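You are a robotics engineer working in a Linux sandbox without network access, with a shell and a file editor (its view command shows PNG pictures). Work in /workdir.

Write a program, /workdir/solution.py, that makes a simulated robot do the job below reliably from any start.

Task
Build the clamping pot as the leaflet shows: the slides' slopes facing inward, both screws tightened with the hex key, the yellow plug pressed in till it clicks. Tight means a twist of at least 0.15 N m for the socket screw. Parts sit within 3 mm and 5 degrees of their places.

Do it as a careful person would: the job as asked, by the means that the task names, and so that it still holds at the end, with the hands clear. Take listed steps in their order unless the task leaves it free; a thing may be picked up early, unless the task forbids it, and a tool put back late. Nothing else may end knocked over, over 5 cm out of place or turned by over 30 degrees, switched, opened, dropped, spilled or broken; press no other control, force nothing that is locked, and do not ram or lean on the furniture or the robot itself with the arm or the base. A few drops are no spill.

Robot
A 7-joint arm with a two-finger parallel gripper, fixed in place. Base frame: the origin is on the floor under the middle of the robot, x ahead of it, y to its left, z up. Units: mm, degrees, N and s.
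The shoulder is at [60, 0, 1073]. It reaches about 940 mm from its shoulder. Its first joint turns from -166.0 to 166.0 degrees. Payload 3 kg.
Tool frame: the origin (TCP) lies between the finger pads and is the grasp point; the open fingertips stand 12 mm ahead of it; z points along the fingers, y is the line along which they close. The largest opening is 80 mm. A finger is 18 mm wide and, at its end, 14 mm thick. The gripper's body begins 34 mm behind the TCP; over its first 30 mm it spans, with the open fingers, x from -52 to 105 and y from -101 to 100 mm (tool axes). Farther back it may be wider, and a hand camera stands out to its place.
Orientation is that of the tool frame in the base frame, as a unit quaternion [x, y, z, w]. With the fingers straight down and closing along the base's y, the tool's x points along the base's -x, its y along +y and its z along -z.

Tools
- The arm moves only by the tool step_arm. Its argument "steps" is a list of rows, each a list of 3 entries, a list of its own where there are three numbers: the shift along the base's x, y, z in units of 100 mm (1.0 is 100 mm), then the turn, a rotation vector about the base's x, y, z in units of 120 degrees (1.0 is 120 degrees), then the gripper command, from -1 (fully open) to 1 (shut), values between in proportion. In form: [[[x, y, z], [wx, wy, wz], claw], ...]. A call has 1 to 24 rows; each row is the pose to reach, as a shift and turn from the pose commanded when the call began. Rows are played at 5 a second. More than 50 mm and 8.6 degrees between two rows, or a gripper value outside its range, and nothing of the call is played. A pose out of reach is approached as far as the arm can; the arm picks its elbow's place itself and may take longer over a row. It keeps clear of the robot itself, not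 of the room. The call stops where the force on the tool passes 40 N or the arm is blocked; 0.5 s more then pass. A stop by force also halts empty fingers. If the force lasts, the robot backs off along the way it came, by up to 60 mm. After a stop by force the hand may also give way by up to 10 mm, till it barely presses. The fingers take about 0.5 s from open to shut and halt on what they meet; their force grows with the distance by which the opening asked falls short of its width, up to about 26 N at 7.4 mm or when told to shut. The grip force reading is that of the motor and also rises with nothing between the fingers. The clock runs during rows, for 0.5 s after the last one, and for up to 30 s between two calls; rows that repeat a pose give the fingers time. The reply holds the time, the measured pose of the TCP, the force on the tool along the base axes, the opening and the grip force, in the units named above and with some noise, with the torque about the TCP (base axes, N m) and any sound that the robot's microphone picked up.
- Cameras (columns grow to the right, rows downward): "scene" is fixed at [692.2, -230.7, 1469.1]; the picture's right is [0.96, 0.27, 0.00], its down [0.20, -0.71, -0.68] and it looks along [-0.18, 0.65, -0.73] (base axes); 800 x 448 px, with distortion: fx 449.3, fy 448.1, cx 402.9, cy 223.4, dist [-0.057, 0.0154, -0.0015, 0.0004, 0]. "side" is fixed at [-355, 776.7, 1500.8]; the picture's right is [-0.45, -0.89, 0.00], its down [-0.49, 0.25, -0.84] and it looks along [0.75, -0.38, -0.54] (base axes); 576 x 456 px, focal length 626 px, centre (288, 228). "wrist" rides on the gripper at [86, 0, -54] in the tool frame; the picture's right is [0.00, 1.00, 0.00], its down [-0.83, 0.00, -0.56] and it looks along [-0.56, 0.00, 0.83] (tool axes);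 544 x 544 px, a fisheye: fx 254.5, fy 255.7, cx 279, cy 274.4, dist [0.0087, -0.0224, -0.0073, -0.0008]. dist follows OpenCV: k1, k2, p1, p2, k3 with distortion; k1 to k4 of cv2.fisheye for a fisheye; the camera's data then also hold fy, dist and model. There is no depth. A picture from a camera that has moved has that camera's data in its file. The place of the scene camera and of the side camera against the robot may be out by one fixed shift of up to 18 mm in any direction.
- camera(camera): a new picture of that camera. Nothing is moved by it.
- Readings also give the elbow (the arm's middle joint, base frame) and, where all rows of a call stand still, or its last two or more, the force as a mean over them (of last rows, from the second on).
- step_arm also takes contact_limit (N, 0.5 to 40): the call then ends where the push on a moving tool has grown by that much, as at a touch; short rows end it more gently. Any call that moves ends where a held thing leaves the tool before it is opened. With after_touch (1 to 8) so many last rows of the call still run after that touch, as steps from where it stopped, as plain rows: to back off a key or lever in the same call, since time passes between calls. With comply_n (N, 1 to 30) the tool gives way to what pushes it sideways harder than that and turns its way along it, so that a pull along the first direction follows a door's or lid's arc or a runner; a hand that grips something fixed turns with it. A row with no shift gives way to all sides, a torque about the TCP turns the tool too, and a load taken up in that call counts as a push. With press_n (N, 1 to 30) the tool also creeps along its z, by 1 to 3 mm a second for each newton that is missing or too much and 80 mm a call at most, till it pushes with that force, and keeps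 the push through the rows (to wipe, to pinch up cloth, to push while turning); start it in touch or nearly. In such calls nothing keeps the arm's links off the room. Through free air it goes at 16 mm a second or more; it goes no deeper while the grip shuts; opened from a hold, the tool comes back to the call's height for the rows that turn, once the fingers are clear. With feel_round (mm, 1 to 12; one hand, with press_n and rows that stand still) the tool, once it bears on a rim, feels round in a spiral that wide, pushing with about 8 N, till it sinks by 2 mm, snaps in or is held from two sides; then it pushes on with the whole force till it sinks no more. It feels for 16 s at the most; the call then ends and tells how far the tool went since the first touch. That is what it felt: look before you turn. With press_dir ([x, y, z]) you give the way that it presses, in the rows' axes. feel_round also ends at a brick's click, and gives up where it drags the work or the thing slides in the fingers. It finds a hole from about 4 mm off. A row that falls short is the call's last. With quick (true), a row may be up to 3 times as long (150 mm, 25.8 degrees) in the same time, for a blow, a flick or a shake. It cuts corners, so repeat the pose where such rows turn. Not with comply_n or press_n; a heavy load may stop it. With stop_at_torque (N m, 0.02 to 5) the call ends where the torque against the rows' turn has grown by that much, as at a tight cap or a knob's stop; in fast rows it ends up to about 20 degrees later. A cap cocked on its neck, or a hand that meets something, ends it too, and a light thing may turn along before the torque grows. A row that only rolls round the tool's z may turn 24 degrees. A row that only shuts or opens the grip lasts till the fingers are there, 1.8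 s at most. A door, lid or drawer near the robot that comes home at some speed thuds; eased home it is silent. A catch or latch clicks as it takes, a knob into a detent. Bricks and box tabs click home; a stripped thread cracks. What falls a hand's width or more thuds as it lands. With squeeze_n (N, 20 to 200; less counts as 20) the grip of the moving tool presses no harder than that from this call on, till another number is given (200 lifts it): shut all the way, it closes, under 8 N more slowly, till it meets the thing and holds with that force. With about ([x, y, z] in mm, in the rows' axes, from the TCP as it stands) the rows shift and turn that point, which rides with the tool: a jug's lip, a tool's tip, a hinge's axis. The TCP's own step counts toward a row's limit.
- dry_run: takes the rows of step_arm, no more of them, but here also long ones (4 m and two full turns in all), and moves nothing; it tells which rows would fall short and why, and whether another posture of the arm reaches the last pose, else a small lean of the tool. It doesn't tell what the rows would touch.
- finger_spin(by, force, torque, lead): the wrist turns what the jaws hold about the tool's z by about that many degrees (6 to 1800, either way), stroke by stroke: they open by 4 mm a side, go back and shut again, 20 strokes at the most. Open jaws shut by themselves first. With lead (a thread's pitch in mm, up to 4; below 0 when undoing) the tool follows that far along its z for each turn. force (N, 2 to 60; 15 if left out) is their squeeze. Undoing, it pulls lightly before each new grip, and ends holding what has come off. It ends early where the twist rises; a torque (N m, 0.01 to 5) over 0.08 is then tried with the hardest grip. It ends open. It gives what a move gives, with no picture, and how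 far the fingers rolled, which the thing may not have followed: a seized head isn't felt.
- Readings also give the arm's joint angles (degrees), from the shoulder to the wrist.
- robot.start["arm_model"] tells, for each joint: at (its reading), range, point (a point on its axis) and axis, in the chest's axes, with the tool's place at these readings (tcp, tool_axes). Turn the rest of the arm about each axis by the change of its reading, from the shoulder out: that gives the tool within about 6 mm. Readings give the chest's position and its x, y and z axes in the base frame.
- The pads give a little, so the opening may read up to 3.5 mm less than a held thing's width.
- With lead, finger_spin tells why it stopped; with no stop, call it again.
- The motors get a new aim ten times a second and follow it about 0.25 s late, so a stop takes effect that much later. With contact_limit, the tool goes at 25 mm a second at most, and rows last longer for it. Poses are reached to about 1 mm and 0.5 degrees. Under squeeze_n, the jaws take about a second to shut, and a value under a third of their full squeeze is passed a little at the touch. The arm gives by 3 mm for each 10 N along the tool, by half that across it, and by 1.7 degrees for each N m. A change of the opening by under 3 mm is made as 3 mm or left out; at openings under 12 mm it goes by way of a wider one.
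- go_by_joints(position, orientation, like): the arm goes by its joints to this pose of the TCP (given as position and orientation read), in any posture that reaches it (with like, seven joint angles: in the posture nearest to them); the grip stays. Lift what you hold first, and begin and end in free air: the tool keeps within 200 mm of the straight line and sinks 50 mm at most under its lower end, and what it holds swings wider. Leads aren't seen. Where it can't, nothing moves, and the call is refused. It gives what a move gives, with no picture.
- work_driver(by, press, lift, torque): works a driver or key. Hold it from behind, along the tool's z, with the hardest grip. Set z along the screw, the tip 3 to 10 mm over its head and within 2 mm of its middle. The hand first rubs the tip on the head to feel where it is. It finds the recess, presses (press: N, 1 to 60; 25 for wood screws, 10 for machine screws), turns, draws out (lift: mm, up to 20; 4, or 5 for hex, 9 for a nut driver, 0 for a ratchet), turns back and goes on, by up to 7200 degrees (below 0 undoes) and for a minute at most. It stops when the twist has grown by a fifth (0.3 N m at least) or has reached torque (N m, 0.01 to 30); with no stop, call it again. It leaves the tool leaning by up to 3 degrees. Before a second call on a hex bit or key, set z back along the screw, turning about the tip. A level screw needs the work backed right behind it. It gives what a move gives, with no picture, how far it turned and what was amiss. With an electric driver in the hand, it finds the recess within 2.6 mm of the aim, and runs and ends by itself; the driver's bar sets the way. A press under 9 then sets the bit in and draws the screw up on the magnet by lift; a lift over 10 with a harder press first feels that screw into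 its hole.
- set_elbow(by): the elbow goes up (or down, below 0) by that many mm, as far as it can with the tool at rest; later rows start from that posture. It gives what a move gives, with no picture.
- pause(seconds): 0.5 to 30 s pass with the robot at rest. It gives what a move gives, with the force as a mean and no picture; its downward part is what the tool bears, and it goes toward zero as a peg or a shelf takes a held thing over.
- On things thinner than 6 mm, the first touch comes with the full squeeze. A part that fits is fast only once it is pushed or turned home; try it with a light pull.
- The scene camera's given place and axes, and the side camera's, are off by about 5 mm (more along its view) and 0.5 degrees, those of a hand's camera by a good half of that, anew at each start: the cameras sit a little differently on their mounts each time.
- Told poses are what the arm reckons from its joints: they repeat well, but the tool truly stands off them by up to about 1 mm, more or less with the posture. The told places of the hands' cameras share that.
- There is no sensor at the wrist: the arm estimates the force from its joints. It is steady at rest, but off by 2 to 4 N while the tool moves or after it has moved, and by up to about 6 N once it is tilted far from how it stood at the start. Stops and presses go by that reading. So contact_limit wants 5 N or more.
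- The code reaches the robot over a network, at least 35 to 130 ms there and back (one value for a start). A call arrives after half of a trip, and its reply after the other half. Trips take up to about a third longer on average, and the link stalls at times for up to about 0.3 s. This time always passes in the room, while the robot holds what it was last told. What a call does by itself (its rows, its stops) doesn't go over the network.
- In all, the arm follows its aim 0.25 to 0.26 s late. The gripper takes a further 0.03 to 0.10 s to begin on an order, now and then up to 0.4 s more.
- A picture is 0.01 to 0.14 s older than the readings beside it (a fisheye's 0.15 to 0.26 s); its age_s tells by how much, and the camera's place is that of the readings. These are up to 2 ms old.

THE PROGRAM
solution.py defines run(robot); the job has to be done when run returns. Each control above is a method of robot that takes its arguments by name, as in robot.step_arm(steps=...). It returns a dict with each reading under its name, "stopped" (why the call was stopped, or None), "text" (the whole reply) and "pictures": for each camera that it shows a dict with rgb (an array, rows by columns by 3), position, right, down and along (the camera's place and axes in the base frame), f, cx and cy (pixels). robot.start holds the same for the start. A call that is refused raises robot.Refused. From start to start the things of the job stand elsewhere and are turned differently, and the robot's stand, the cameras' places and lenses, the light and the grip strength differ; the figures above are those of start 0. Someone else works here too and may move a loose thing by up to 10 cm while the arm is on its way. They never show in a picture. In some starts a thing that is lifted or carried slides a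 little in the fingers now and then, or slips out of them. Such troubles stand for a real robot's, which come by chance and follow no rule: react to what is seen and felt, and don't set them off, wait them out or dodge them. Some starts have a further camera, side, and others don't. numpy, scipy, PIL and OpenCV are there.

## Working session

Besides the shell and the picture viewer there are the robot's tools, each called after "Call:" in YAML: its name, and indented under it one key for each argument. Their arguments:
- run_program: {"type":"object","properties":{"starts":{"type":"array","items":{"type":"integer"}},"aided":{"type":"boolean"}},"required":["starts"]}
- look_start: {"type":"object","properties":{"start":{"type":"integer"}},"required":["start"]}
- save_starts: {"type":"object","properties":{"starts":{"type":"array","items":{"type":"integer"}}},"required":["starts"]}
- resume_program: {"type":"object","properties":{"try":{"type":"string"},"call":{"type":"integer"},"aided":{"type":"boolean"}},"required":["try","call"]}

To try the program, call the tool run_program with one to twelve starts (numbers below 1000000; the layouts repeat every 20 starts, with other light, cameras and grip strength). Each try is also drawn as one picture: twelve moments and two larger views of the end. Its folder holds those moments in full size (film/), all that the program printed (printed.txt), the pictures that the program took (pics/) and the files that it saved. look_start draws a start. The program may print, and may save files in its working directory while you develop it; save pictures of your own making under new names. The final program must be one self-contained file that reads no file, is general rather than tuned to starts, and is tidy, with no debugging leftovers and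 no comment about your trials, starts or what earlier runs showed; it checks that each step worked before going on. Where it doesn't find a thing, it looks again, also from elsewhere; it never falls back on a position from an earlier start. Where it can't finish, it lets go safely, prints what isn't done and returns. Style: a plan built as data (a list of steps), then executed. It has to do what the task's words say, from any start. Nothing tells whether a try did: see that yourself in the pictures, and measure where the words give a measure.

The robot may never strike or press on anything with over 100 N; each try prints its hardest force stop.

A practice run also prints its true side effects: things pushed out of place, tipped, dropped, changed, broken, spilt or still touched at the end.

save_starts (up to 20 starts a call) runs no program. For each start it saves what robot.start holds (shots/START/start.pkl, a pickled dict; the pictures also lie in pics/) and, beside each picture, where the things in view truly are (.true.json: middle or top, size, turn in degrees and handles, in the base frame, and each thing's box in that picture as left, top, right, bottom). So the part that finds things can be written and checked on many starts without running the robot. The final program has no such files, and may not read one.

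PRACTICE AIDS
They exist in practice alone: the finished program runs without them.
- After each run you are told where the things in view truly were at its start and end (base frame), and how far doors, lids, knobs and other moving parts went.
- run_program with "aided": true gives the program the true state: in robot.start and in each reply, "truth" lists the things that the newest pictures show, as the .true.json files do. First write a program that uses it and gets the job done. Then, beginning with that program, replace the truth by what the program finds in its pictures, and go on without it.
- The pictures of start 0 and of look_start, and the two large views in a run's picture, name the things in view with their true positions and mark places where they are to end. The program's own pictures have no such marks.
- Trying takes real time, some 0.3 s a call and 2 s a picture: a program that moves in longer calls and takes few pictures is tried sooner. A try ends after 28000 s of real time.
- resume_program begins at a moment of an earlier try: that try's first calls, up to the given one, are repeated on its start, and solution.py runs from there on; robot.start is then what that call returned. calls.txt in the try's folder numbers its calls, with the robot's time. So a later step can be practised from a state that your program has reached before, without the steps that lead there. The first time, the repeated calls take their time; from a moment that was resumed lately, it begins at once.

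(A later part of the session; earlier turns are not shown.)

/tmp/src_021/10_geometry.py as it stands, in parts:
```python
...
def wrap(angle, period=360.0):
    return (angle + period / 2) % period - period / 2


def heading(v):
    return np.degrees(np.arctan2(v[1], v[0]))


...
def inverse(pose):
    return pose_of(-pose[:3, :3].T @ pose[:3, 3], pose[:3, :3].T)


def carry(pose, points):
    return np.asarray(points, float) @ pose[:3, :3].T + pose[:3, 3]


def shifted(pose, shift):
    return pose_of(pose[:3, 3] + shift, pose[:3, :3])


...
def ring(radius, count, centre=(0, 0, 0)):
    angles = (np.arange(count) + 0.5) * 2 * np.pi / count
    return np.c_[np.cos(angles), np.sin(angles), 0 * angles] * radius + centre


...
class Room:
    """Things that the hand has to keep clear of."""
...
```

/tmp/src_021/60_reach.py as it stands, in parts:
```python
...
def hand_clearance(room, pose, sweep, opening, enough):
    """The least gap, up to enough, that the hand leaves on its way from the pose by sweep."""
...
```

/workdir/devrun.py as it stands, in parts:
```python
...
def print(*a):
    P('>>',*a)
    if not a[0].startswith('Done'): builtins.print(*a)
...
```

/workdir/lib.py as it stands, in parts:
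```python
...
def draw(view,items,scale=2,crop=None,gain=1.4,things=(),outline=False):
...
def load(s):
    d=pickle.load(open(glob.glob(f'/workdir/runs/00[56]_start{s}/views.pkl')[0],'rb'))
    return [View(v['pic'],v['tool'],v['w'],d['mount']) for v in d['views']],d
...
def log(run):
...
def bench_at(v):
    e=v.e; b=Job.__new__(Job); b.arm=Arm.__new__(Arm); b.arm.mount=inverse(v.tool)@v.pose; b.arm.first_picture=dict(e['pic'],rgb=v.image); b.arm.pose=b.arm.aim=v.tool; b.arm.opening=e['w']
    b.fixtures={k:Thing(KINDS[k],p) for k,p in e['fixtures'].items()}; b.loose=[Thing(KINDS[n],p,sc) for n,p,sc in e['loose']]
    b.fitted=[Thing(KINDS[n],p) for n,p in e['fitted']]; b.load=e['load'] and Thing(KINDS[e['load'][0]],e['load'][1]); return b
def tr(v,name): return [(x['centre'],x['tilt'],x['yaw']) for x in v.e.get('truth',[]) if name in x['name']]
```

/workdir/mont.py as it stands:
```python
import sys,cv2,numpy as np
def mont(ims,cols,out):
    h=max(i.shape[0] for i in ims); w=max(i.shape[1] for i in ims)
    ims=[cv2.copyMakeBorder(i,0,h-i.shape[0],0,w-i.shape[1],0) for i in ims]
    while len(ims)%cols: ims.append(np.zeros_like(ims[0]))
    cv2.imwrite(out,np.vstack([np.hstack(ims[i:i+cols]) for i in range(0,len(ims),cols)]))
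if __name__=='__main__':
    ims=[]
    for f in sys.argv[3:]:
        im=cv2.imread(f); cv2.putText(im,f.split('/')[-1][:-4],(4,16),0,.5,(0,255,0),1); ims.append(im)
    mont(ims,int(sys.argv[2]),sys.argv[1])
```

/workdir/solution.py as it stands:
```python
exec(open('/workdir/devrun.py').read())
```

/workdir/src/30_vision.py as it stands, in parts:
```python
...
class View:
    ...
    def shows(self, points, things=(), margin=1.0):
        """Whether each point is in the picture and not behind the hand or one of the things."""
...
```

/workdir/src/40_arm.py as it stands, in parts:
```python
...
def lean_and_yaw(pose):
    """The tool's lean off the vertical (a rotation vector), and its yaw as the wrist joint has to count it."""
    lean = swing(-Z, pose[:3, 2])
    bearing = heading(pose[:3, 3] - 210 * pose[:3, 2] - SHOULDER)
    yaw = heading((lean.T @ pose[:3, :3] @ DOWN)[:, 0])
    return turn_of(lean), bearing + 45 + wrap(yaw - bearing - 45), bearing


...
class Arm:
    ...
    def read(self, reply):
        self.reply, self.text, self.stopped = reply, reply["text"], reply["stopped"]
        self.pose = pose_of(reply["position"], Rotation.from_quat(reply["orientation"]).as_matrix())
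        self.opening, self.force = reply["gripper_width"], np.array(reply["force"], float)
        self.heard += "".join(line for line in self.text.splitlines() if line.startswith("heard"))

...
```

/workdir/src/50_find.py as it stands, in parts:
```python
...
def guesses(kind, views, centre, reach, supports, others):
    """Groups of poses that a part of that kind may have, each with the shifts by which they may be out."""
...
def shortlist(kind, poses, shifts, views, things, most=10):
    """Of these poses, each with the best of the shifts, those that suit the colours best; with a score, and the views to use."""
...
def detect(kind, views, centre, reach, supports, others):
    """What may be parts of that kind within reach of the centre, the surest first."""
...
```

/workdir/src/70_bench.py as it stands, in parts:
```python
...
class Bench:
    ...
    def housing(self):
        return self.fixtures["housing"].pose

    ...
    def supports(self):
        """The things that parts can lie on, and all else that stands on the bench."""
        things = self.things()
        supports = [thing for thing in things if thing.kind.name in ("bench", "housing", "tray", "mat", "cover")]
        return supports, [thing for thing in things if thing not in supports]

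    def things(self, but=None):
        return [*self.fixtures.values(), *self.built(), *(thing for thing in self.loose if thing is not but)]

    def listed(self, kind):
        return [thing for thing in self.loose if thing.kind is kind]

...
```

```bash
cd /workdir; cat devrun.py; grep -n -i -B3 -A3 "mishap\|passed its limit" runs/028_start114/dev.txt | cut -c1-220 | head -150
```

```text
# dev wrapper: logs key numbers to dev.txt and view data to log.pkl; solution.py = exec of this file
exec(open('/workdir/lib.py').read())
import traceback,builtins
LOG=[]; _run=run; T0=time.time(); J=[None]; OUT=open('dev.txt','w'); TR=[]; NC=[0]
def P(*a): builtins.print(f'[{J[0].arm.reply["t"]:.0f} c{NC[0]} #{len(LOG)}]',*a,flush=True,file=OUT)
def print(*a):
    P('>>',*a)
    if not a[0].startswith('Done'): builtins.print(*a)
def r1(x): return np.round(x,1).tolist()
def tru(t):
    c=[x for x in TR if t.kind.name in x['name']]
    return min(c,key=lambda x:np.linalg.norm(x['centre']-t.middle)) if c else None
def _look(a):
    r=a.robot.camera(camera='wrist'); p=r['pictures']['wrist']; j=J[0]
    fr=sys._getframe(1); names=[]
    while fr and len(names)<6:
        if fr.f_code.co_name!='g': names.append(fr.f_code.co_name)
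        fr=fr.f_back
    TR[:]=r.get('truth') or []
    if j.load and TR:
        t=Thing(j.load.kind,a.pose@j.load.pose); x=tru(t)
        if x: P('  held',t.kind.name,'true-believed(tool)',r1((np.array(x['centre'])-t.middle)@a.pose[:3,:3]),'tilt',x['tilt'],'%.0f'%angle_between(t.pose[:3,2],Z),'w',a.opening)
    LOG.append(dict(truth=list(TR),pic={k:v for k,v in p.items() if k!='rgb'},tool=a.pose,w=a.opening,tag='/'.join(names),call=NC[0],load=j.load and (j.load.kind.name,j.load.pose),
        fixtures={k:t.pose for k,t in j.fixtures.items()},loose=[(t.kind.name,t.pose,t.score) for t in j.loose],fitted=[(t.kind.name,t.pose) for t in j.fitted]))
    return View(p,a.pose,a.opening,a.mount)
Arm.look=_look
def wrap_(cls,name,after):
    f=getattr(cls,name)
    def g(self,*a,**k):
        r=f(self,*a,**k); after(self,r,*a); return r
    setattr(cls,name,g)
    for s in PLAN:
        if s.action is f: s.action=g
_init=Bench.__init__
import os
RES=json.load(open('/workdir/resume.json')) if os.path.exists('/workdir/resume.json') else None
def init(self,robot):
    if RES: robot.start={**robot.start,'pictures':robot.camera(camera='wrist')['pictures']}
    _init(self,robot); J[0]=self
_jinit=Job.__init__
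def jinit(j,robot):
    _jinit(j,robot)
    if RES:
        d=pickle.load(open(f'/workdir/runs/{RES["run"]}/log.pkl','rb')); e=d['views'][RES['view']]; j.arm.mount=d['mount']
        j.fixtures={k:Thing(KINDS[k],p) for k,p in e['fixtures'].items()}; j.loose=[Thing(KINDS[n],p,sc) for n,p,sc in e['loose']]
        j.fitted=[Thing(KINDS[n],p) for n,p in e['fitted']]; exec(RES.get('code',''))
Job.__init__=jinit
Bench.__init__=init
def inH(p): return carry(inverse(J[0].housing),p)
def tl(p): return '%.0f/%.0f'%(np.degrees(np.arcsin(p[2,0])),np.degrees(np.arcsin(p[2,1])))
wrap_(Bench,'survey',lambda j,r:P('survey',len(j.fixtures),' '.join(f'{t.kind.name[:3]}{t.rest}:{t.score*100:.0f}' for t in j.loose)))
wrap_(Bench,'confirm',lambda j,r,p:P('confirm',p.kind.name,r1(p.middle),r.rest,'%.2f'%r.score,r1(r.middle-p.middle),'lean %.0f'%angle_between(r.pose[:3,2],Z),tru(r) and r1(tru(r)['centre']-r.middle)))
wrap_(Job,'choose',lambda j,r,*a:P('move',tl(r[1].tool),'->',tl(r[1].goal@inverse(r[1].held)),'w',r[1].width,r1(r[1].opening),'cost %.1f'%r[1].cost,'stage' if r[1].settled is not None else '', 'ways',len(r[1].way)))
wrap_(Job,'close_on',lambda j,r,p,m:P('took w',j.width,j.arm.opening,r1(j.load.pose[:3,3]-m.held[:3,3])))
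_grip=Arm.grip
def grip(a,o):
    _grip(a,o)
    if o==0: P('  closed to',a.opening)
Arm.grip=grip
wrap_(Job,'see_key',lambda j,r,v:P('  key swing',r1(r)))
wrap_(Job,'put_back',lambda j,r:P('put back'))
_settle=settle
def settle(kind,pose,views,things,spread=FLAT):
    r=_settle(kind,pose,views,things,spread); n=sys._getframe(1).f_code.co_name
    if n in('close_on','fit_part'):
        c=change_between(pose,r.pose); c[:3]=r.middle-carry(pose,kind.middle); R=J[0].arm.pose[:3,:3] if n=='close_on' else J[0].housing[:3,:3]
        P('  ',n,kind.name,'%.2f'%r.score,r1(c[:3]@R),np.round(c[3:]@R).tolist(),n!='close_on' and tru(r) and ('true',r1((tru(r)['centre']-carry(pose,kind.middle))@R),tru(r)['tilt']))
    return r
_examine=examine
def examine(part,views,things):
    r=_examine(part,views,things)
    if r is not part: P('   examine: other pose %.2f>%.2f'%(r.score,part.score),r1(r.middle-part.middle),'lean %.0f'%angle_between(r.pose[:3,2],Z))
    return r
_fit=fit
def fit(shape,pose,views,*a,**k):
    r=_fit(shape,pose,views,*a,**k); n=sys._getframe(1).f_code.co_name
    if n=='see': P('  ',n,'%.2f'%r[1],r1(change_between(pose,r[0])))
    return r
_read=Arm.read
def read(a,reply):
    _read(a,reply)
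    if 'turned' in a.text: open('driver.txt','a').write(a.text+'\n----\n')
    if J[0] and sys._getframe(1).f_code.co_name in ('unwind','raise_elbow'): P('  ',sys._getframe(1).f_code.co_name,reply['joint angles'])
    elif J[0] and (a.stopped or re.search('heard|out of reach|turned|first touch',a.text)):
        j=J[0]; P('  STOP',(a.stopped or '')[:60],'|',' '.join(l[:120] for l in a.text.split('\n') if re.search('heard|out of reach|turned|first touch|amiss|recess|slip',l)),'F',r1(a.force),'w',a.opening,'at',r1(inH((a.pose@j.load.pose if j.load else a.pose)[:3,3])) if j.fixtures else '')
Arm.read=read
_let=Job.let_go
def let_go(j):
    p=j.arm.pose@j.load.pose; P('let go at',r1(inH(p[:3,3])),'F',r1(j.arm.force),'w',j.arm.opening); return _let(j)
Job.let_go=let_go
class Counted:
    def __init__(s,r): s.r=r; s.start=r.start; s.Refused=r.Refused
    def __getattr__(s,n):
        f=getattr(s.r,n)
        def call(**k): NC[0]+=1; return f(**k)
        return call
def run(robot):
    try: _run(Counted(robot))
    except BaseException: P(traceback.format_exc()); raise
    finally:
        P('END cpu %.0f wall %.0f'%(time.process_time(),time.time()-T0))
        pickle.dump(dict(views=LOG,mount=J[0].arm.mount),open('log.pkl','wb'))
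109-[710 c485 #115] move -0/0 -> -0/-0 w 8 20.0 cost 0.8  ways 1
110-[720 c490 #116]    close_on pin 0.51 [-0.0, 0.2, -0.0] [0.0, -0.0, 0.0] False
111-[723 c491 #116]   STOP stopped in row 10: the force on the tool changed by as much  |  F [0.5, -0.8, -1.2] w 19.8 at [-235.6, -148.1, 21.6]
112:[724 c492 #116] >> Mishap: the fingers met something beside the pin.
113-[725 c493 #116] >> Done: free the hand.
114-[737 c501 #118] confirm pin [632.9, 75.6, 761.2] 0 0.63 [0.6, -0.3, 0.1] lean 0 [-1.5, 0.7, -0.3]
115-[737 c502 #118] move -0/0 -> -0/-0 w 8 20.0 cost 0.9  ways 1
116-[747 c507 #119]    close_on pin 0.51 [-0.2, 0.5, -0.0] [0.0, 0.0, 0.0] False
117-[750 c508 #119]   STOP stopped in row 9: the force on the tool changed by as much a |  F [0.0, -1.2, 0.7] w 20.1 at [-232.7, -150.7, 23.6]
118:[751 c509 #119] >> Mishap: the fingers met something beside the pin.
119-[752 c510 #119] >> Done: free the hand.
120-[764 c518 #121] confirm pin [633.5, 75.3, 761.3] 0 0.64 [0.1, -0.1, -0.2] lean 0 [-1.6, 0.7, -0.1]
121-[764 c519 #121] move 0/-0 -> -0/0 w 8 20.0 cost 0.9  ways 1
122-[775 c524 #122]    close_on pin 0.58 [0.0, 0.2, -0.0] [0.0, -0.0, 0.0] False
123-[777 c525 #122]   STOP stopped in row 9: the force on the tool changed by as much a |  F [-0.7, -1.0, 0.9] w 20.1 at [-232.6, -150.9, 23.1]
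124:[778 c526 #122] >> Mishap: the fingers met something beside the pin.
125-[780 c527 #122] >> Done: free the hand.
126-[792 c535 #124] confirm pin [633.6, 75.3, 761.1] 0 0.62 [-0.3, 0.3, 0.1] lean 0 [-1.3, 0.5, -0.2]
127-[792 c536 #124] move 0/-0 -> -0/-0 w 8 20.0 cost 0.9  ways 1
128-[802 c541 #125]    close_on pin 0.61 [0.3, 0.3, 0.0] [0.0, -0.0, 0.0] False
129-[804 c542 #125]   STOP stopped in row 10: the force on the tool changed by as much  |  F [-0.3, -0.8, -0.2] w 19.5 at [-233.7, -149.4, 22.6]
130:[805 c543 #125] >> Mishap: the fingers met something beside the pin.
131-[807 c544 #125] >> Done: free the hand.
132-[819 c552 #127] confirm pin [633.3, 75.5, 761.2] 0 0.60 [-0.1, -0.1, 0.0] lean 0 [-1.2, 0.5, -0.2]
133-[819 c553 #127] move 0/-0 -> -0/0 w 8 20.0 cost 1.0  ways 1
134-[829 c558 #128]    close_on pin 0.56 [0.0, 0.2, -0.0] [0.0, -0.0, -0.0] False
135-[832 c559 #128]   STOP stopped in row 10: the force on the tool changed by as much  |  F [-0.4, -0.8, 2.4] w 19.8 at [-232.8, -150.9, 22.9]
136:[833 c560 #128] >> Mishap: the fingers met something beside the pin.
137-[834 c561 #128] >> Done: free the hand.
138-[846 c569 #130]    examine: other pose 0.72>0.54 [-1.0, -1.3, 1.1] lean 7
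139-[846 c569 #130] confirm pin [633.2, 75.5, 761.2] 0 0.72 [-0.4, -1.3, 1.2] lean 7 [-0.8, 1.8, -1.4]
140-[846 c570 #130] move 7/0 -> -0/-0 w 8 20.0 cost 1.1  ways 1
141-[854 c574 #131]    close_on pin 0.59 [0.2, -0.2, 0.0] [-0.0, -0.0, 0.0] False
142-[856 c575 #131]   STOP stopped in row 5: the force on the tool changed by as much a |  F [-0.4, -2.4, 3.0] w 20.1 at [-233.9, -148.4, 33.7]
143:[857 c576 #131] >> Mishap: the fingers met something beside the pin.
144-[858 c577 #131] >> Done: free the hand.
145-[872 c585 #133] confirm pin [632.8, 74.2, 762.4] 0 0.71 [0.0, -0.4, -0.1] lean 7 [-0.8, 2.2, -1.2]
146-[872 c586 #133] move 7/0 -> -0/0 w 8 20.0 cost 1.1  ways 1
147-[879 c590 #134]    close_on pin 0.70 [-0.2, -0.2, -0.0] [-0.0, 0.0, 0.0] False
148-[881 c591 #134]   STOP stopped in row 4: the force on the tool changed by as much a |  F [-0.1, 0.2, 3.9] w 19.8 at [-234.5, -150.2, 34.9]
149:[882 c592 #134] >> Mishap: the fingers met something beside the pin.
150-[883 c593 #134] >> Done: free the hand.
151-[897 c601 #136] confirm pin [632.8, 73.8, 762.2] 0 0.70 [-0.2, 0.2, -0.0] lean 8 [-0.6, 2.0, -1.2]
152-[897 c602 #136] move 7/0 -> -0/0 w 8 20.0 cost 1.1  ways 1
153:[905 c605 #136]   STOP stopped in row 19: the force on the tool passed its limit at |  F [0.3, -1.5, 0.8] w 19.5 at [-232.9, -147.5, 36.4]
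154:[905 c605 #136] >> Mishap: stopped in row 19: the force on the tool passed its limit at 40 N (the readings are from after the stop); the commanded pose is now the measured one.
155-[906 c606 #136] >> Done: free the hand.
156-[994 c667 #156]    examine: other pose 0.78>0.65 [1.3, -0.5, 0.9] lean 11
157-[994 c667 #156] confirm pin [600.8, 100.8, 761.3] 0 0.78 [33.2, -26.3, 1.1] lean 11 [-2.0, 1.5, -1.4]
```

```bash
cd /workdir && for s in 115 122; do echo == $s; grep -n -i -B4 -A3 "passed its limit" runs/028_start$s/dev.txt | cut -c1-260; done
```

```text
== 115
92-[572 c405 #97] >> Done: put the springs behind the slides.
93-[581 c414 #100] confirm pin [471.6, 300.3, 754.8] 0 0.67 [-0.3, -0.2, 0.2] lean 0 [-0.4, -0.1, -0.0]
94-[581 c415 #100] move -0/0 -> 0/-0 w 8 20.0 cost 1.3  ways 1
95-[587 c419 #101]    close_on pin 0.67 [-0.1, 0.0, -0.0] [0.0, 0.0, -0.0] False
96:[593 c421 #101]   STOP stopped in row 1: the force on the tool passed its limit at  |  F [0.0, 0.0, -0.1] w 15.2 at [195.9, -122.7, -17.5]
97-[593 c421 #101]   closed to 15.2
98-[595 c423 #101] >> Mishap: the fingers did not close on the pin.
99-[596 c424 #101] >> Done: free the hand.
== 122
85-[539 c380 #91] took w 14.8 14.8 [0.5, 0.0, -0.3]
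86-[542 c384 #91]   held spring true-believed(tool) [0.2, 0.1, -1.4] tilt 89 90 w 14.8
87-[542 c384 #92]    see 0.76 [-0.1, 0.1, -0.6, 0.0, 0.0, -0.1]
88-[549 c388 #92] let go at [-47.0, 0.3, 3.1] F [-5.5, 2.3, 0.6] w 14.8
89:[550 c389 #92]   STOP stopped in row 2: the force on the tool passed its limit at  |  F [-1.2, 2.6, -0.3] w 21.8 at [-51.5, 0.2, 12.8]
90-[564 c400 #95]    fit_part spring 0.64 [0.1, -0.1, -0.1] [2.0, -1.0, 0.0] ('true', [-0.7, 0.2, 0.7], 90)
91-[572 c409 #98] confirm spring [487.7, 579.2, 759.2] 0 0.68 [0.1, -0.2, 0.0] lean 90 [0.1, -0.1, 0.7]
92-[572 c410 #98] move -0/0 -> 0/0 w 20.5 32.5 cost 0.7 stage ways 1
```

```bash
cd /workdir && sed -n 95,112p runs/028_start114/dev.txt | cut -c1-200; sed -n 153,190p runs/028_start114/dev.txt | cut -c1-200; cat lib.py; ls runs/028_start114/ runs/028_start114/pics | head -30
```

```text
[626 c427 #102]    see 0.76 [-0.6, 0.2, 0.1, -0.0, -0.0, -0.1]
[633 c431 #102] let go at [-0.4, 47.2, 3.1] F [-0.6, -1.3, -0.5] w 14.7
[646 c443 #105]    fit_part spring 0.87 [-0.1, -0.2, -0.7] [-2.0, -0.0, -1.0] ('true', [0.7, 0.2, -0.1], 90)
[646 c443 #105] >> Done: put the springs behind the slides.
[658 c452 #108] confirm pin [601.2, 100.9, 761.1] 0 0.61 [0.7, -0.5, 0.1] lean 0 [-0.8, 0.5, -0.1]
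[658 c453 #108] move -0/0 -> -0/-0 w 8 20.0 cost 0.8  ways 1
[667 c457 #109]    close_on pin 0.77 [-0.8, 0.3, -0.0] [0.0, 0.0, -0.0] False
[673 c459 #109]   closed to 6.9
[673 c459 #109] took w 6.9 6.9 [-0.7, 0.0, 0.3]
[678 c463 #109]   held pin true-believed(tool) [0.4, 0.1, -0.5] tilt 0 180 w 6.9
[678 c463 #110]    see 0.82 [0.2, -0.1, -0.4, 0.0, -0.0, -0.1]
[682 c465 #110] let go at [33.1, 32.6, 18.0] F [-0.8, 0.5, 1.3] w 6.9
[698 c477 #113]    fit_part pin 0.62 [0.1, -0.1, 0.3] [1.0, 0.0, -0.0] ('true', [0.7, 0.0, -1.1], 0)
[710 c484 #115] confirm pin [632.4, 75.5, 761.1] 0 0.61 [0.5, 0.1, 0.1] lean 0 [-0.9, 0.4, -0.2]
[710 c485 #115] move -0/0 -> -0/-0 w 8 20.0 cost 0.8  ways 1
[720 c490 #116]    close_on pin 0.51 [-0.0, 0.2, -0.0] [0.0, -0.0, 0.0] False
[723 c491 #116]   STOP stopped in row 10: the force on the tool changed by as much  |  F [0.5, -0.8, -1.2] w 19.8 at [-235.6, -148.1, 21.6]
[724 c492 #116] >> Mishap: the fingers met something beside the pin.
[905 c605 #136]   STOP stopped in row 19: the force on the tool passed its limit at |  F [0.3, -1.5, 0.8] w 19.5 at [-232.9, -147.5, 36.4]
[905 c605 #136] >> Mishap: stopped in row 19: the force on the tool passed its limit at 40 N (the readings are from after the stop); the commanded pose is now the measured one.
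[906 c606 #136] >> Done: free the hand.
[994 c667 #156]    examine: other pose 0.78>0.65 [1.3, -0.5, 0.9] lean 11
[994 c667 #156] confirm pin [600.8, 100.8, 761.3] 0 0.78 [33.2, -26.3, 1.1] lean 11 [-2.0, 1.5, -1.4]
[994 c667 #156] survey 6 cov0:77 key0:62 plu0:79 scr2:79 scr2:65 pin0:78
[994 c667 #156] >> Done: find the parts.
[1005 c674 #158] confirm pin [634.0, 74.5, 762.4] 0 0.71 [-1.0, 0.8, -1.0] lean 0 [-1.0, 0.7, -0.4]
[1005 c675 #158] move -0/-0 -> 0/0 w 8 20.0 cost 1.1  ways 1
[1012 c679 #159]    close_on pin 0.66 [0.5, -0.0, 0.0] [0.0, -0.0, 0.0] False
[1018 c681 #159]   closed to 6.9
[1018 c681 #159] took w 6.9 6.9 [0.2, 0.0, 0.8]
[1023 c685 #159]   held pin true-believed(tool) [1.3, -0.5, -0.1] tilt 0 180 w 6.9
[1023 c685 #160]    see 0.87 [0.1, 0.1, -0.4, -0.0, -0.0, -0.0]
[1027 c687 #160]   STOP stopped in row 8: the force on the tool changed by as much a |  F [0.6, -1.9, 0.6] w 6.9 at [-32.2, -32.9, 28.1]
[1030 c688 #160]   STOP stopped in row 4: it sank and bears again, or is held from t | the tool went since the first touch: [-0.5, -0.2, -10.5] F [0.3, -1.3, 0.5] w 6.9 at [-32.3, -32.7, 17.8]
[1030 c688 #160] let go at [-32.3, -32.7, 17.8] F [0.3, -1.3, 0.5] w 6.9
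[1043 c700 #163]    fit_part pin 0.74 [-0.1, 0.3, -0.4] [2.0, -1.0, 1.0] ('true', [0.1, 0.8, -1.1], 0)
[1043 c700 #163] >> Done: put the pins into the green holes.
[1052 c709 #166] confirm cover [755.9, 207.3, 780.3] 0 0.76 [0.0, -0.4, 0.1] lean 0 [-0.9, 1.1, -0.4]
[1052 c710 #166] move 0/0 -> -0/-0 w 54 66.0 cost 0.6  ways 1
[1061 c714 #167]    close_on cover 0.77 [0.1, 0.3, -0.2] [-0.0, -0.0, -0.0] False
[1067 c716 #167]   closed to 52.2
[1067 c716 #167] took w 52.2 52.2 [-0.3, 0.0, 0.2]
[1073 c720 #167]   held cover true-believed(tool) [-0.8, 0.0, 0.2] tilt 0 0 w 52.2
[1073 c720 #168]    see 0.91 [-0.0, -0.8, 0.1, -0.0, -0.0, 0.0]
[1078 c722 #168] let go at [-0.6, -0.1, 0.7] F [0.4, -0.8, -3.0] w 52.2
[1092 c734 #171]    fit_part cover 0.76 [-0.4, -0.3, 0.2] [0.0, -0.0, -0.0] ('true', [-0.7, 0.5, -0.3], 0)
[1092 c734 #171] >> Done: put the cover on the pins.
[1104 c743 #174] confirm screw [629.7, 134.5, 762.6] 2 0.78 [-0.3, 0.1, 0.2] lean 0 [-0.4, 0.4, 0.3]
[1104 c744 #174] move -0/-0 -> -0/0 w 13 25.0 cost 0.4  ways 1
[1115 c748 #175]    close_on screw 0.80 [-0.3, 0.1, 0.0] [0.0, 0.0, 0.0] False
[1121 c750 #175]   closed to 12.3
[1121 c750 #175] took w 12.3 12.3 [-0.4, 0.0, 0.3]
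[1126 c754 #175]   held screw true-believed(tool) [1.2, 0.5, -0.5] tilt 0 0 w 12.3
[1126 c754 #176]    see 0.80 [-0.2, -0.7, 0.4, 0.1, -0.0, 0.3]
[1130 c756 #176] let go at [32.1, -33.0, 3.5] F [-0.6, 0.0, 0.8] w 12.3
[1143 c768 #179]    fit_part screw 0.69 [0.1, -0.2, 0.5] [-0.0, -1.0, -2.0] ('true', [0.3, 0.8, 0.0], 0)
import re,copy,glob,pickle,json,sys,time
for _f in sorted(glob.glob('/workdir/src/*.py')): exec(compile(open(_f).read(),_f,'exec'))
np.set_printoptions(precision=2,suppress=True,linewidth=200)
sys.path.insert(0,'/workdir')
from mont import mont
def draw(view,items,scale=2,crop=None,gain=1.4,things=(),outline=False):
    im=cv2.resize(np.clip(view.image[...,::-1]*gain,0,255).astype(np.uint8),None,fx=scale,fy=scale,interpolation=cv2.INTER_CUBIC)
    for shape,pose in items:
        P,_=shape.edges_from(carry(inverse(pose),view.eye),outline)
        P=carry(pose,P)
        P=P[view.shows(P,things)]
        for u in (view.project(P)+.5)*scale-.5: cv2.circle(im,(int(round(u[0])),int(round(u[1]))),1 if scale>1.2 else 0,(255,0,255),-1)
    if crop is not None:
        c=(view.project(np.array(crop[0],float))*scale).astype(int); r=int(crop[1]*scale)
        im=cv2.copyMakeBorder(im,r,r,r,r,0)[max(c[1],0):c[1]+2*r,max(c[0],0):c[0]+2*r]
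    return np.ascontiguousarray(im)
TRUTHS={int(k):v for k,v in json.load(open('/workdir/truths.json')).items()}
def true(s,name): return [t for t in TRUTHS[s%20] if name in t['name']]
def load(s):
    d=pickle.load(open(glob.glob(f'/workdir/runs/00[56]_start{s}/views.pkl')[0],'rb'))
    return [View(v['pic'],v['tool'],v['w'],d['mount']) for v in d['views']],d
def runviews(run):
    d=pickle.load(open(glob.glob(f'/workdir/runs/{run}*/views.pkl')[0],'rb'))
    V=[View(v['pic'],v['tool'],v['w'],d['mount']) for v in d['views']]
    for v,e in zip(V,d['views']): v.tag=e['tag']
    return V,d
def tcpcrop(v,size=320,r=95,items=(),z=8): return cv2.resize(draw(v,items,scale=4,crop=(carry(v.tool,Z*z),r),gain=1.4),(size,size),interpolation=cv2.INTER_AREA)
def survey(s):
    d=pickle.load(open(glob.glob(f'/workdir/runs/01[56]_start{s%20+20}/views.pkl')[0],'rb'))
    V=[View(v['pic'],v['tool'],v['w'],d['mount']) for v in d['views']]
    return V,{k:Thing(KINDS[k],p) for k,p in d['fixtures'].items()}
def dataset(run):
    d=pickle.load(open(glob.glob(f'/workdir/runs/{run}/views.pkl')[0],'rb'))
    V=[View(v['pic'],v['tool'],v['w'],d['mount']) for v in d['views']]
    for v,e in zip(V,d['views']): v.tag=e['tag']
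    b=Bench.__new__(Bench); b.arm=Arm.__new__(Arm); b.arm.mount=d['mount']; b.fitted=[]; b.load=None
    b.fixtures={k:Thing(KINDS[k],p) for k,p in d['fixtures'].items()}; b.views=[v for v in V[1:] if v.tag=='scan']
    b.loose=[Thing(KINDS[n],p,sc) for n,p,sc in d.get('loose',[])]
    return b,V
def log(run):
    d=pickle.load(open(glob.glob(f'/workdir/runs/{run}/log.pkl')[0],'rb')); files=sorted(glob.glob(f'/workdir/runs/{run}/pics/*_wrist.png'),key=lambda f:int(f.split('/')[-1].split('_')[0]))[1:]
    class L(list):
        def __getitem__(s,i):
            if isinstance(i,slice): return [s[k] for k in range(*i.indices(len(s)))]
            e=list.__getitem__(s,i)
            if 'view' not in e:
                p=dict(e['pic'],rgb=cv2.imdecode(e['pic']['jpg'],1) if 'jpg' in e['pic'] else cv2.imread(files[i])[...,::-1].copy()); v=View(p,e['tool'],e['w'],d['mount']); v.e=e; v.tag=e['tag']; e['view']=v
            return e['view']
    V=L(d['views']); V.raw=d['views']; return V
def bench_at(v):
    e=v.e; b=Job.__new__(Job); b.arm=Arm.__new__(Arm); b.arm.mount=inverse(v.tool)@v.pose; b.arm.first_picture=dict(e['pic'],rgb=v.image); b.arm.pose=b.arm.aim=v.tool; b.arm.opening=e['w']
    b.fixtures={k:Thing(KINDS[k],p) for k,p in e['fixtures'].items()}; b.loose=[Thing(KINDS[n],p,sc) for n,p,sc in e['loose']]
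    b.fitted=[Thing(KINDS[n],p) for n,p in e['fitted']]; b.load=e['load'] and Thing(KINDS[e['load'][0]],e['load'][1]); return b
def tr(v,name): return [(x['centre'],x['tilt'],x['yaw']) for x in v.e.get('truth',[]) if name in x['name']]
runs/028_start114/:
calls.txt
dev.txt
driver.txt
film
film.png
log.pkl
pics
printed.txt
solution.py

runs/028_start114/pics:
000_scene.json
000_scene.png
000_side.json
000_side.png
000_wrist.json
000_wrist.png
002_wrist.json
002_wrist.png
005_wrist.json
005_wrist.png
007_wrist.json
007_wrist.png
010_wrist.json
010_wrist.png
012_wrist.json
012_wrist.png
015_wrist.json
015_wrist.png
```

```bash
cd /workdir && cat > dbg.py <<'E'
exec(open('lib.py').read())
V=log('028_start114')
ims=[]
for i in (109,115,116,119,133,159):
    v=V[i-1] if i in (109,116,119,159) else V[i-1]
    b=bench_at(v)
    ims.append(draw(v,[(t.shape,t.pose) for t in b.loose if t.kind.name in('key','plug','pin')],scale=1,gain=1.2))
    print(i,v.tag,lean_and_yaw(v.tool)[1],v.tool[:3,3],[ (t.kind.name,t.middle,heading(t.pose[:,0]),t.score) for t in b.loose if t.kind.name in('key',)],tr(v,'key'))
cv2.imwrite('/tmp/a.png',np.vstack([np.hstack(ims[:3]),np.hstack(ims[3:])]))
v=V[115];b=bench_at(v)
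pin=b.loose[0]
room=Room([t for t in b.things(pin)])
for dz in (0,-10,-17,-20,-25,-30,-35):
    tool=shifted(v.tool,Z*dz)
    print(dz,tool[:3,3],[(t.kind.name,round(hand_clearance(Room([t]),tool,Z*0.1,20,30),1)) for t in b.things(pin) if hand_clearance(Room([t]),tool,Z*0.1,20,30)<30])
key=b.listed(KINDS['key'])[0]
tool=shifted(v.tool,Z*(b.housing[2,3]+22-v.tool[2,3]))
print(carry(inverse(tool),key.middle), carry(inverse(tool)@key.pose,[[-38,0,106],[38,0,106]]))
E
python3 dbg.py
```

```text
109 close_on/take/bring/fit_part/<lambda>/run 49.28619043629313 [602.3 101.2 818.7] [] []
115 look_from/look_at/look_closely/confirm/choose/bring 187.45017656179115 [599.9  70.8 804.4] [] []
116 close_on/take/bring/fit_part/<lambda>/run 40.495003016875216 [631.   74.2 818.3] [] []
119 close_on/take/bring/fit_part/<lambda>/run 41.11209043916692 [634.5  76.  820.1] [] []
133 look_from/look_at/look_closely/confirm/choose/bring 7.628149668580711 [635.   75.1 816.1] [] []
159 close_on/take/bring/fit_part/<lambda>/run 24.933396974789233 [634.2  75.6 819.9] [('key', array([714.94,  77.49, 836.98]), np.float64(127.89711918704421), np.float64(0.618325996913879))] []
0 [631.   74.2 818.3] []
-10 [631.   74.2 808.3] [('plug', np.float64(28.3))]
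-17 [631.   74.2 801.3] [('tray', np.float64(25.2)), ('plug', np.float64(23.4)), ('screw', np.float64(29.8))]
-20 [631.   74.2 798.3] [('tray', np.float64(22.2)), ('plug', np.float64(21.3)), ('screw', np.float64(29.8))]
-25 [631.   74.2 793.3] [('tray', np.float64(17.2)), ('plug', np.float64(17.9)), ('screw', np.float64(29.8))]
-30 [631.   74.2 788.3] [('tray', np.float64(12.2)), ('plug', np.float64(17.9)), ('screw', np.float64(29.8))]
-35 [631.   74.2 783.3] [('tray', np.float64(7.2)), ('plug', np.float64(17.9)), ('screw', np.float64(29.8)), ('screw', np.float64(29.4))]Traceback (most recent call last):
  File "/workdir/dbg.py", line 16, in <module>
    key=b.listed(KINDS['key'])[0]
        ~~~~~~~~~~~~~~~~~~~~~~^^^
IndexError: list index out of range
```

View /tmp/a.png

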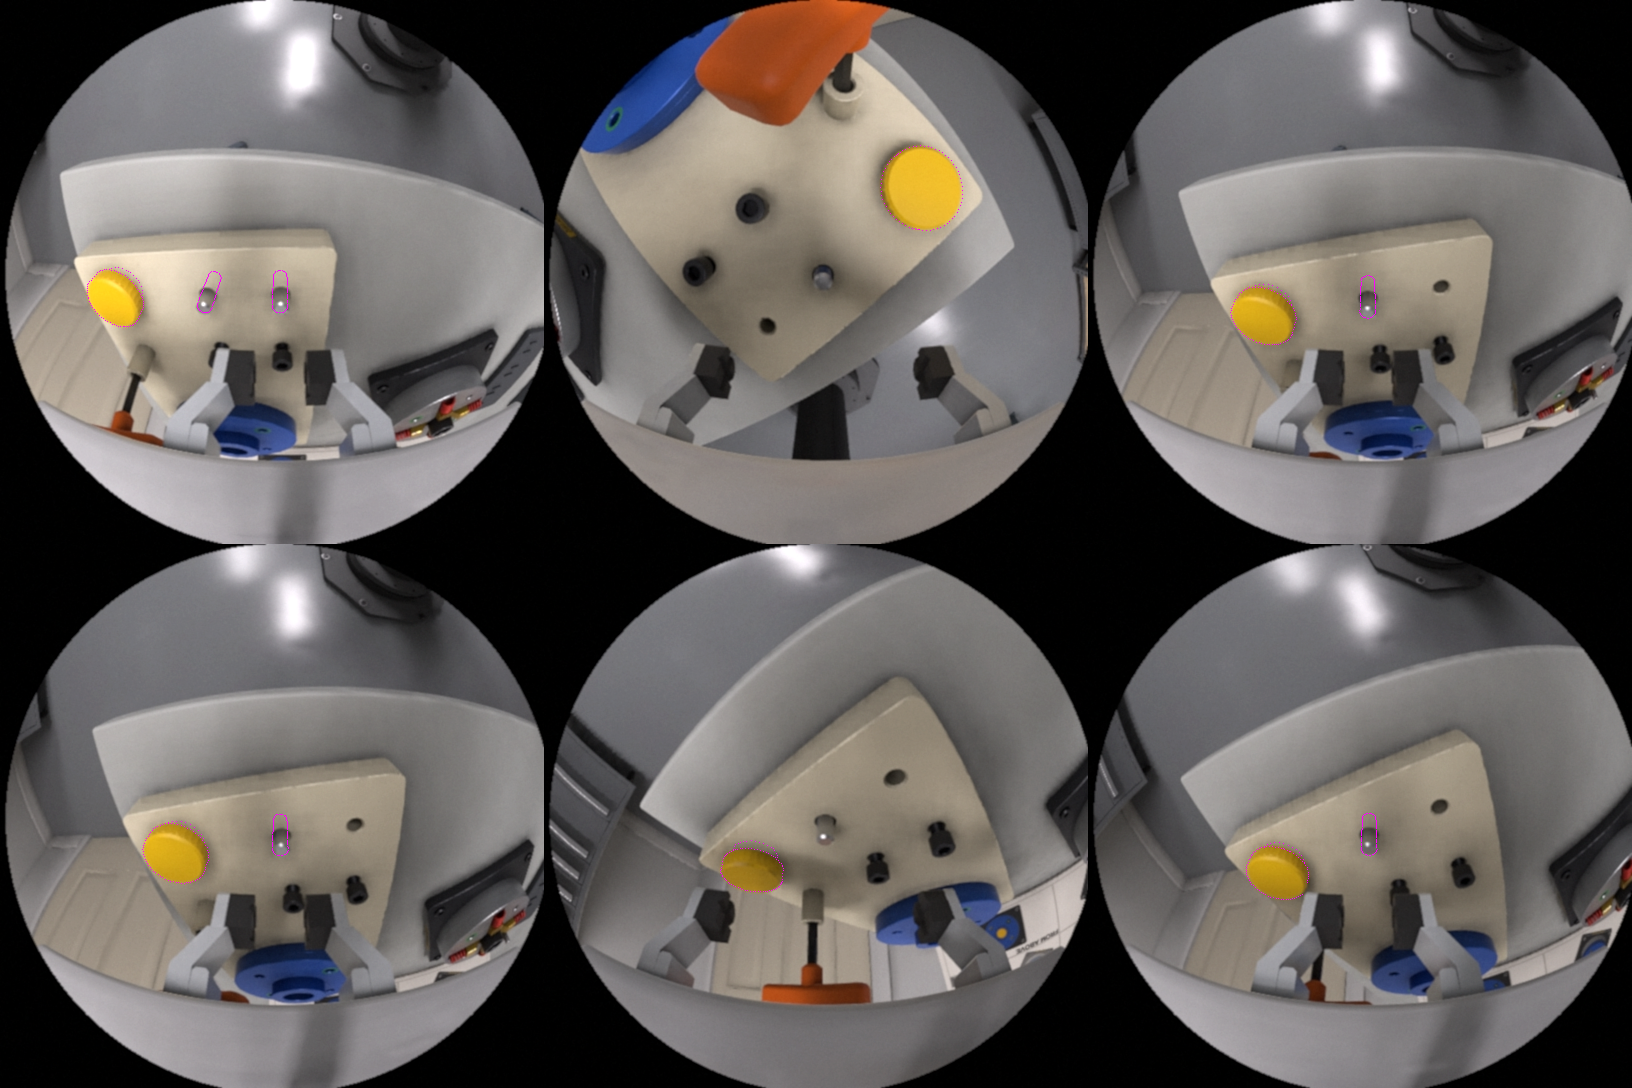

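```bash
cd /workdir && head -22 runs/028_start114/dev.txt | cut -c1-200; grep -h "survey" runs/02[2478]_start*/dev.txt | grep -v "key0" | cut -c1-160 | head -40
```

```text
[96 c69 #25] survey 6 cov0:70 plu0:89 bus0:51 sli3:81 sli3:80 sli0:72 sli0:68 spr0:65 spr0:63 spr0:58 spr0:57 scr2:69 scr2:64 pin0:66 pin0:60
[96 c69 #25] >> Done: find the parts.
[124 c78 #28] confirm bush [664.0, 165.3, 779.4] 0 0.55 [-0.1, 0.6, 0.4] lean 1 [0.1, 1.1, -0.7]
[124 c79 #28] move 1/-1 -> -0/-0 w 30 42.0 cost 0.6  ways 1
[134 c83 #29]    close_on bush 0.51 [0.3, 0.0, 0.0] [-0.0, -0.0, -0.0] False
[140 c85 #29]   closed to 29.4
[140 c85 #29] took w 29.4 29.4 [-0.4, 0.0, 0.4]
[144 c89 #29]   held bush true-believed(tool) [-1.0, 0.8, -0.3] tilt 1 180 w 29.4
[144 c89 #30]    see 0.74 [-0.1, -0.5, 0.3, 0.0, -0.0, 0.1]
[148 c91 #30] let go at [-0.3, -0.4, 18.3] F [-1.4, -0.7, 0.9] w 29.4
[163 c103 #33]    fit_part bush 0.56 [0.1, -0.4, 1.0] [1.0, -1.0, 0.0] ('true', [0.2, 0.9, -0.1], 0)
[163 c103 #33] >> Done: put the bush into the bore.
[172 c112 #36] confirm slide [371.7, 459.3, 759.8] 0 0.71 [-0.3, 0.1, 0.5] lean 1 [-0.4, 0.6, -0.3]
[172 c113 #36] move 1/-1 -> -0/-0 w 16 28.0 cost 1.1  ways 1
[181 c117 #37]    close_on slide 0.79 [0.2, -0.2, 0.0] [-0.0, 0.0, -0.0] False
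[188 c119 #37]   closed to 15.0
[188 c119 #37] took w 15.0 15.0 [0.3, 0.0, 0.4]
[192 c123 #37]   held slide true-believed(tool) [-0.0, 0.2, -0.0] tilt 1 0 w 15.0
[192 c123 #38]    see 0.67 [-0.0, -0.1, 0.6, 0.0, -0.0, -0.1]
[198 c127 #38] let go at [-26.3, 0.2, 1.9] F [-0.4, -1.0, 0.5] w 15.0
[212 c139 #41]    fit_part slide 0.75 [-0.1, 0.9, 0.7] [2.0, -0.0, 0.0] ('true', [0.5, 0.9, -0.1], 0)
[222 c148 #44] confirm slide [408.4, 493.4, 759.8] 0 0.70 [-0.0, -0.1, 0.2] lean 1 [-1.4, 0.7, 0.0]
[945 c533 #163] survey 6 
[173 c82 #38] survey 6 sli3:78 sli3:71 sli0:70 sli0:58 spr0:58 spr0:51 spr0:51 spr0:50 cov0:73 pin1:47 pin0:34
[96 c69 #25] survey 6 cov0:70 plu0:89 bus0:51 sli3:81 sli3:80 sli0:72 sli0:68 spr0:65 spr0:63 spr0:58 spr0:57 scr2:69 scr2:64 pin0:66 pin0:60
```

```bash
cd /workdir && cat > dbg.py <<'E'
exec(open('lib.py').read())
V=log('028_start114')
b=bench_at(V[25]); b.views=V[1:25]
print([v.tag[:30] for v in V[:27]])
kind=KINDS['key']
key=bench_at(V[158]).listed(kind)[0]
b.loose=[t for t in b.loose if t.kind.name in SMALL_PARTS*0+['cover']]
sup,oth=b.supports()
for g in guesses(kind,b.views,b.housing[:3,3],420,sup,oth):
    s,poses,vs=shortlist(kind,*g,b.views,sup+oth)
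    print(len(g[0]),g[0][0][:3,3],s,len(poses),len(vs),[b.views.index(v) for v in vs])
print([(t.middle,t.score,heading(t.pose[:,0])) for t in detect(kind,b.views,b.housing[:3,3],420,sup,oth)])
pt=key.middle+Z*0.3*30
ims=[]
for i,v in enumerate(b.views):
    print(i,round(np.linalg.norm(v.eye-pt)),v.shows(pt+ring(3,4),sup+oth,-1))
    ims.append(draw(v,[(KEY,key.pose)],scale=0.5))
cv2.imwrite('/tmp/a.png',np.vstack([np.hstack(ims[k:k+6]) for k in range(0,24,6)]))
E
python3 dbg.py
```

```text
['find_housing/survey/run/run/<m', 'calibrate/find_housing/survey/', 'calibrate/find_housing/survey/', 'calibrate/find_housing/survey/', 'calibrate/find_housing/survey/', 'calibrate/find_housing/survey/', 'calibrate/find_housing/survey/', 'look_from/look_at/scan/survey/', 'look_from/look_at/scan/survey/', 'look_from/look_at/scan/survey/', 'look_from/look_at/scan/survey/', 'look_from/look_at/scan/survey/', 'look_from/look_at/scan/survey/', 'look_from/look_at/scan/survey/', 'look_from/look_at/scan/survey/', 'look_from/look_at/scan/survey/', 'look_from/look_at/scan/survey/', 'look_from/look_at/scan/survey/', 'look_from/look_at/scan/survey/', 'look_from/look_at/scan/survey/', 'look_from/look_at/scan/survey/', 'look_from/look_at/scan/survey/', 'look_from/look_at/scan/survey/', 'look_from/look_at/scan/survey/', 'look_from/look_at/scan/survey/', 'look_from/look_at/look_closely', 'look_from/look_at/look_closely']
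36 [715.09  77.75 746.12] 0.0 10 1 [14]
63 [634.28  13.12 767.63] 0.11700753128920789 4 4 [14, 15, 16, 18]
[]
0 317 [False False False False]
1 393 [False False False False]
2 335 [False False False False]
3 332 [False False False False]
4 238 [False False False False]
5 308 [False False False False]
6 541 [False False False False]
7 604 [False False False False]
8 742 [False False False False]
9 151 [False False False False]
10 252 [False False False False]
11 487 [False False False False]
12 670 [False False False False]
13 575 [False False False False]
14 91 [ True  True  True  True]
15 158 [False False False False]
16 175 [False False False False]
17 217 [False False False False]
18 159 [False False False False]
19 191 [ True  True False False]
20 377 [False False False False]
21 479 [False False False False]
22 462 [False False False False]
23 452 [False False False False]
```

View /tmp/a.png

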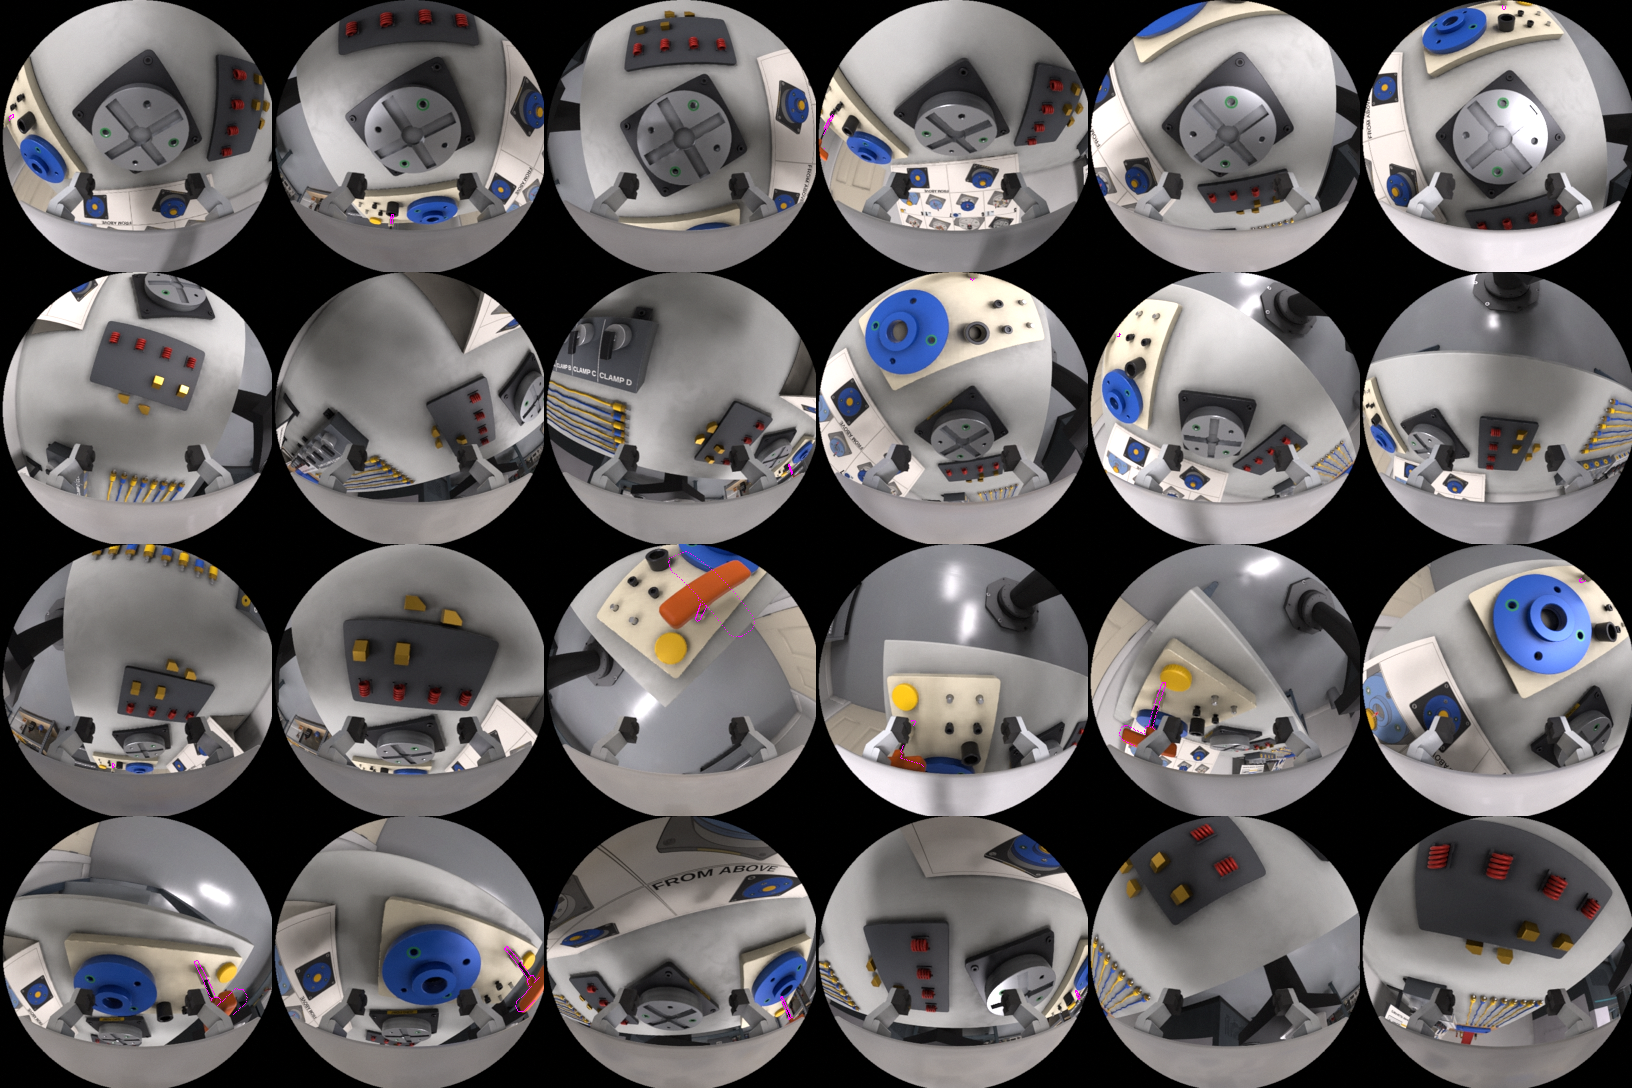

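```bash
cd /workdir && cat > dbg.py <<'E'
exec(open('lib.py').read())
for d in sorted(glob.glob('runs/02[2478]_start*')):
    try: R=pickle.load(open(d+'/log.pkl','rb'))['views']
    except Exception as e: continue
    first=next((p for e in R for n,p,s in e['loose'] if n=='key' and 'confirm' in e['tag'] or n=='key' and 'close_on' in e['tag']),None)
    fs=next((s for e in R for n,p,s in e['loose'] if n=='key' and 'close_on' in e['tag']),0)
    later=next((e['loose'][0][1] for e in R if 'close_on' in e['tag'] and e['loose'][0][0]=='key'),None)
    t=[x['yaw'] for e in R for x in e.get('truth',[]) if 'key' in x['name']]
    if first is not None and later is not None:
        print(d[5:],'%.2f'%fs,round(wrap(heading(first[:,0])-heading(later[:,0]),180)), t and round(wrap(t[0]-heading(first[:,0]),180)), t and round(wrap(t[-1]-t[0],180)),end=' | ')
E
python3 dbg.py; cat ed.py
```

```text
022_start76 0.60 1 [] [] | 022_start77 0.60 1 [] [] | 022_start79 0.55 0 [] [] | 022_start80 0.54 0 [] [] | 022_start81 0.55 0 [] [] | 022_start82 0.57 0 [] [] | 022_start83 0.70 0 [] [] | 022_start84 0.70 -1 [] [] | 022_start85 0.70 1 [] [] | 022_start86 0.64 0 [] [] | 022_start87 0.72 0 [] [] | 024_start107 0.68 0 [] [] | 024_start118 0.69 1 [] [] | 024_start88 0.55 0 [] [] | 024_start89 0.66 0 [] [] | 024_start90 0.62 0 [] [] | 024_start91 0.64 0 [] [] | 024_start92 0.73 0 [] [] | 024_start93 0.76 0 [] [] | 024_start94 0.50 -1 [] [] | 024_start98 0.67 0 [] [] | 027_start100 0.67 0 [] [] | 027_start101 0.62 0 [] [] | 027_start102 0.66 0 [] [] | 027_start103 0.71 -1 [] [] | 027_start104 0.69 0 [] [] | 027_start105 0.65 0 [] [] | 027_start106 0.55 1 [] [] | 027_start108 0.70 0 [] [] | 027_start96 0.74 -1 [] [] | 027_start97 0.78 0 [] [] | 027_start99 0.70 0 [] [] | 028_start111 0.77 0 [] []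 | 028_start112 0.65 0 [] [] | 028_start113 0.66 -1 [] [] | 028_start114 0.62 0 [] [] | 028_start115 0.73 0 [] [] | 028_start116 0.65 0 [] [] | 028_start117 0.67 1 [] [] | 028_start119 0.51 -2 [] [] | 028_start120 0.63 0 [] [] | 028_start121 0.64 0 [] [] | 028_start122 0.71 0 [] [] | 028_start129 0.62 0 [] [] | def sub(f,a,b,n=1):
    f=f if '.' in f else __import__('glob').glob(f'/workdir/src/{f}*')[0]
    s=open(f).read(); assert s.count(a)>=1,(f,a); open(f,'w').write(s.replace(a,b) if n==0 else s.replace(a,b,n))
def cut(f,a,b,new):
    f=f if '.' in f else __import__('glob').glob(f'/workdir/src/{f}*')[0]
    s=open(f).read(); i=s.index(a); j=s.index(b,i) if b else len(s); open(f,'w').write(s[:i]+new+s[j:])
```

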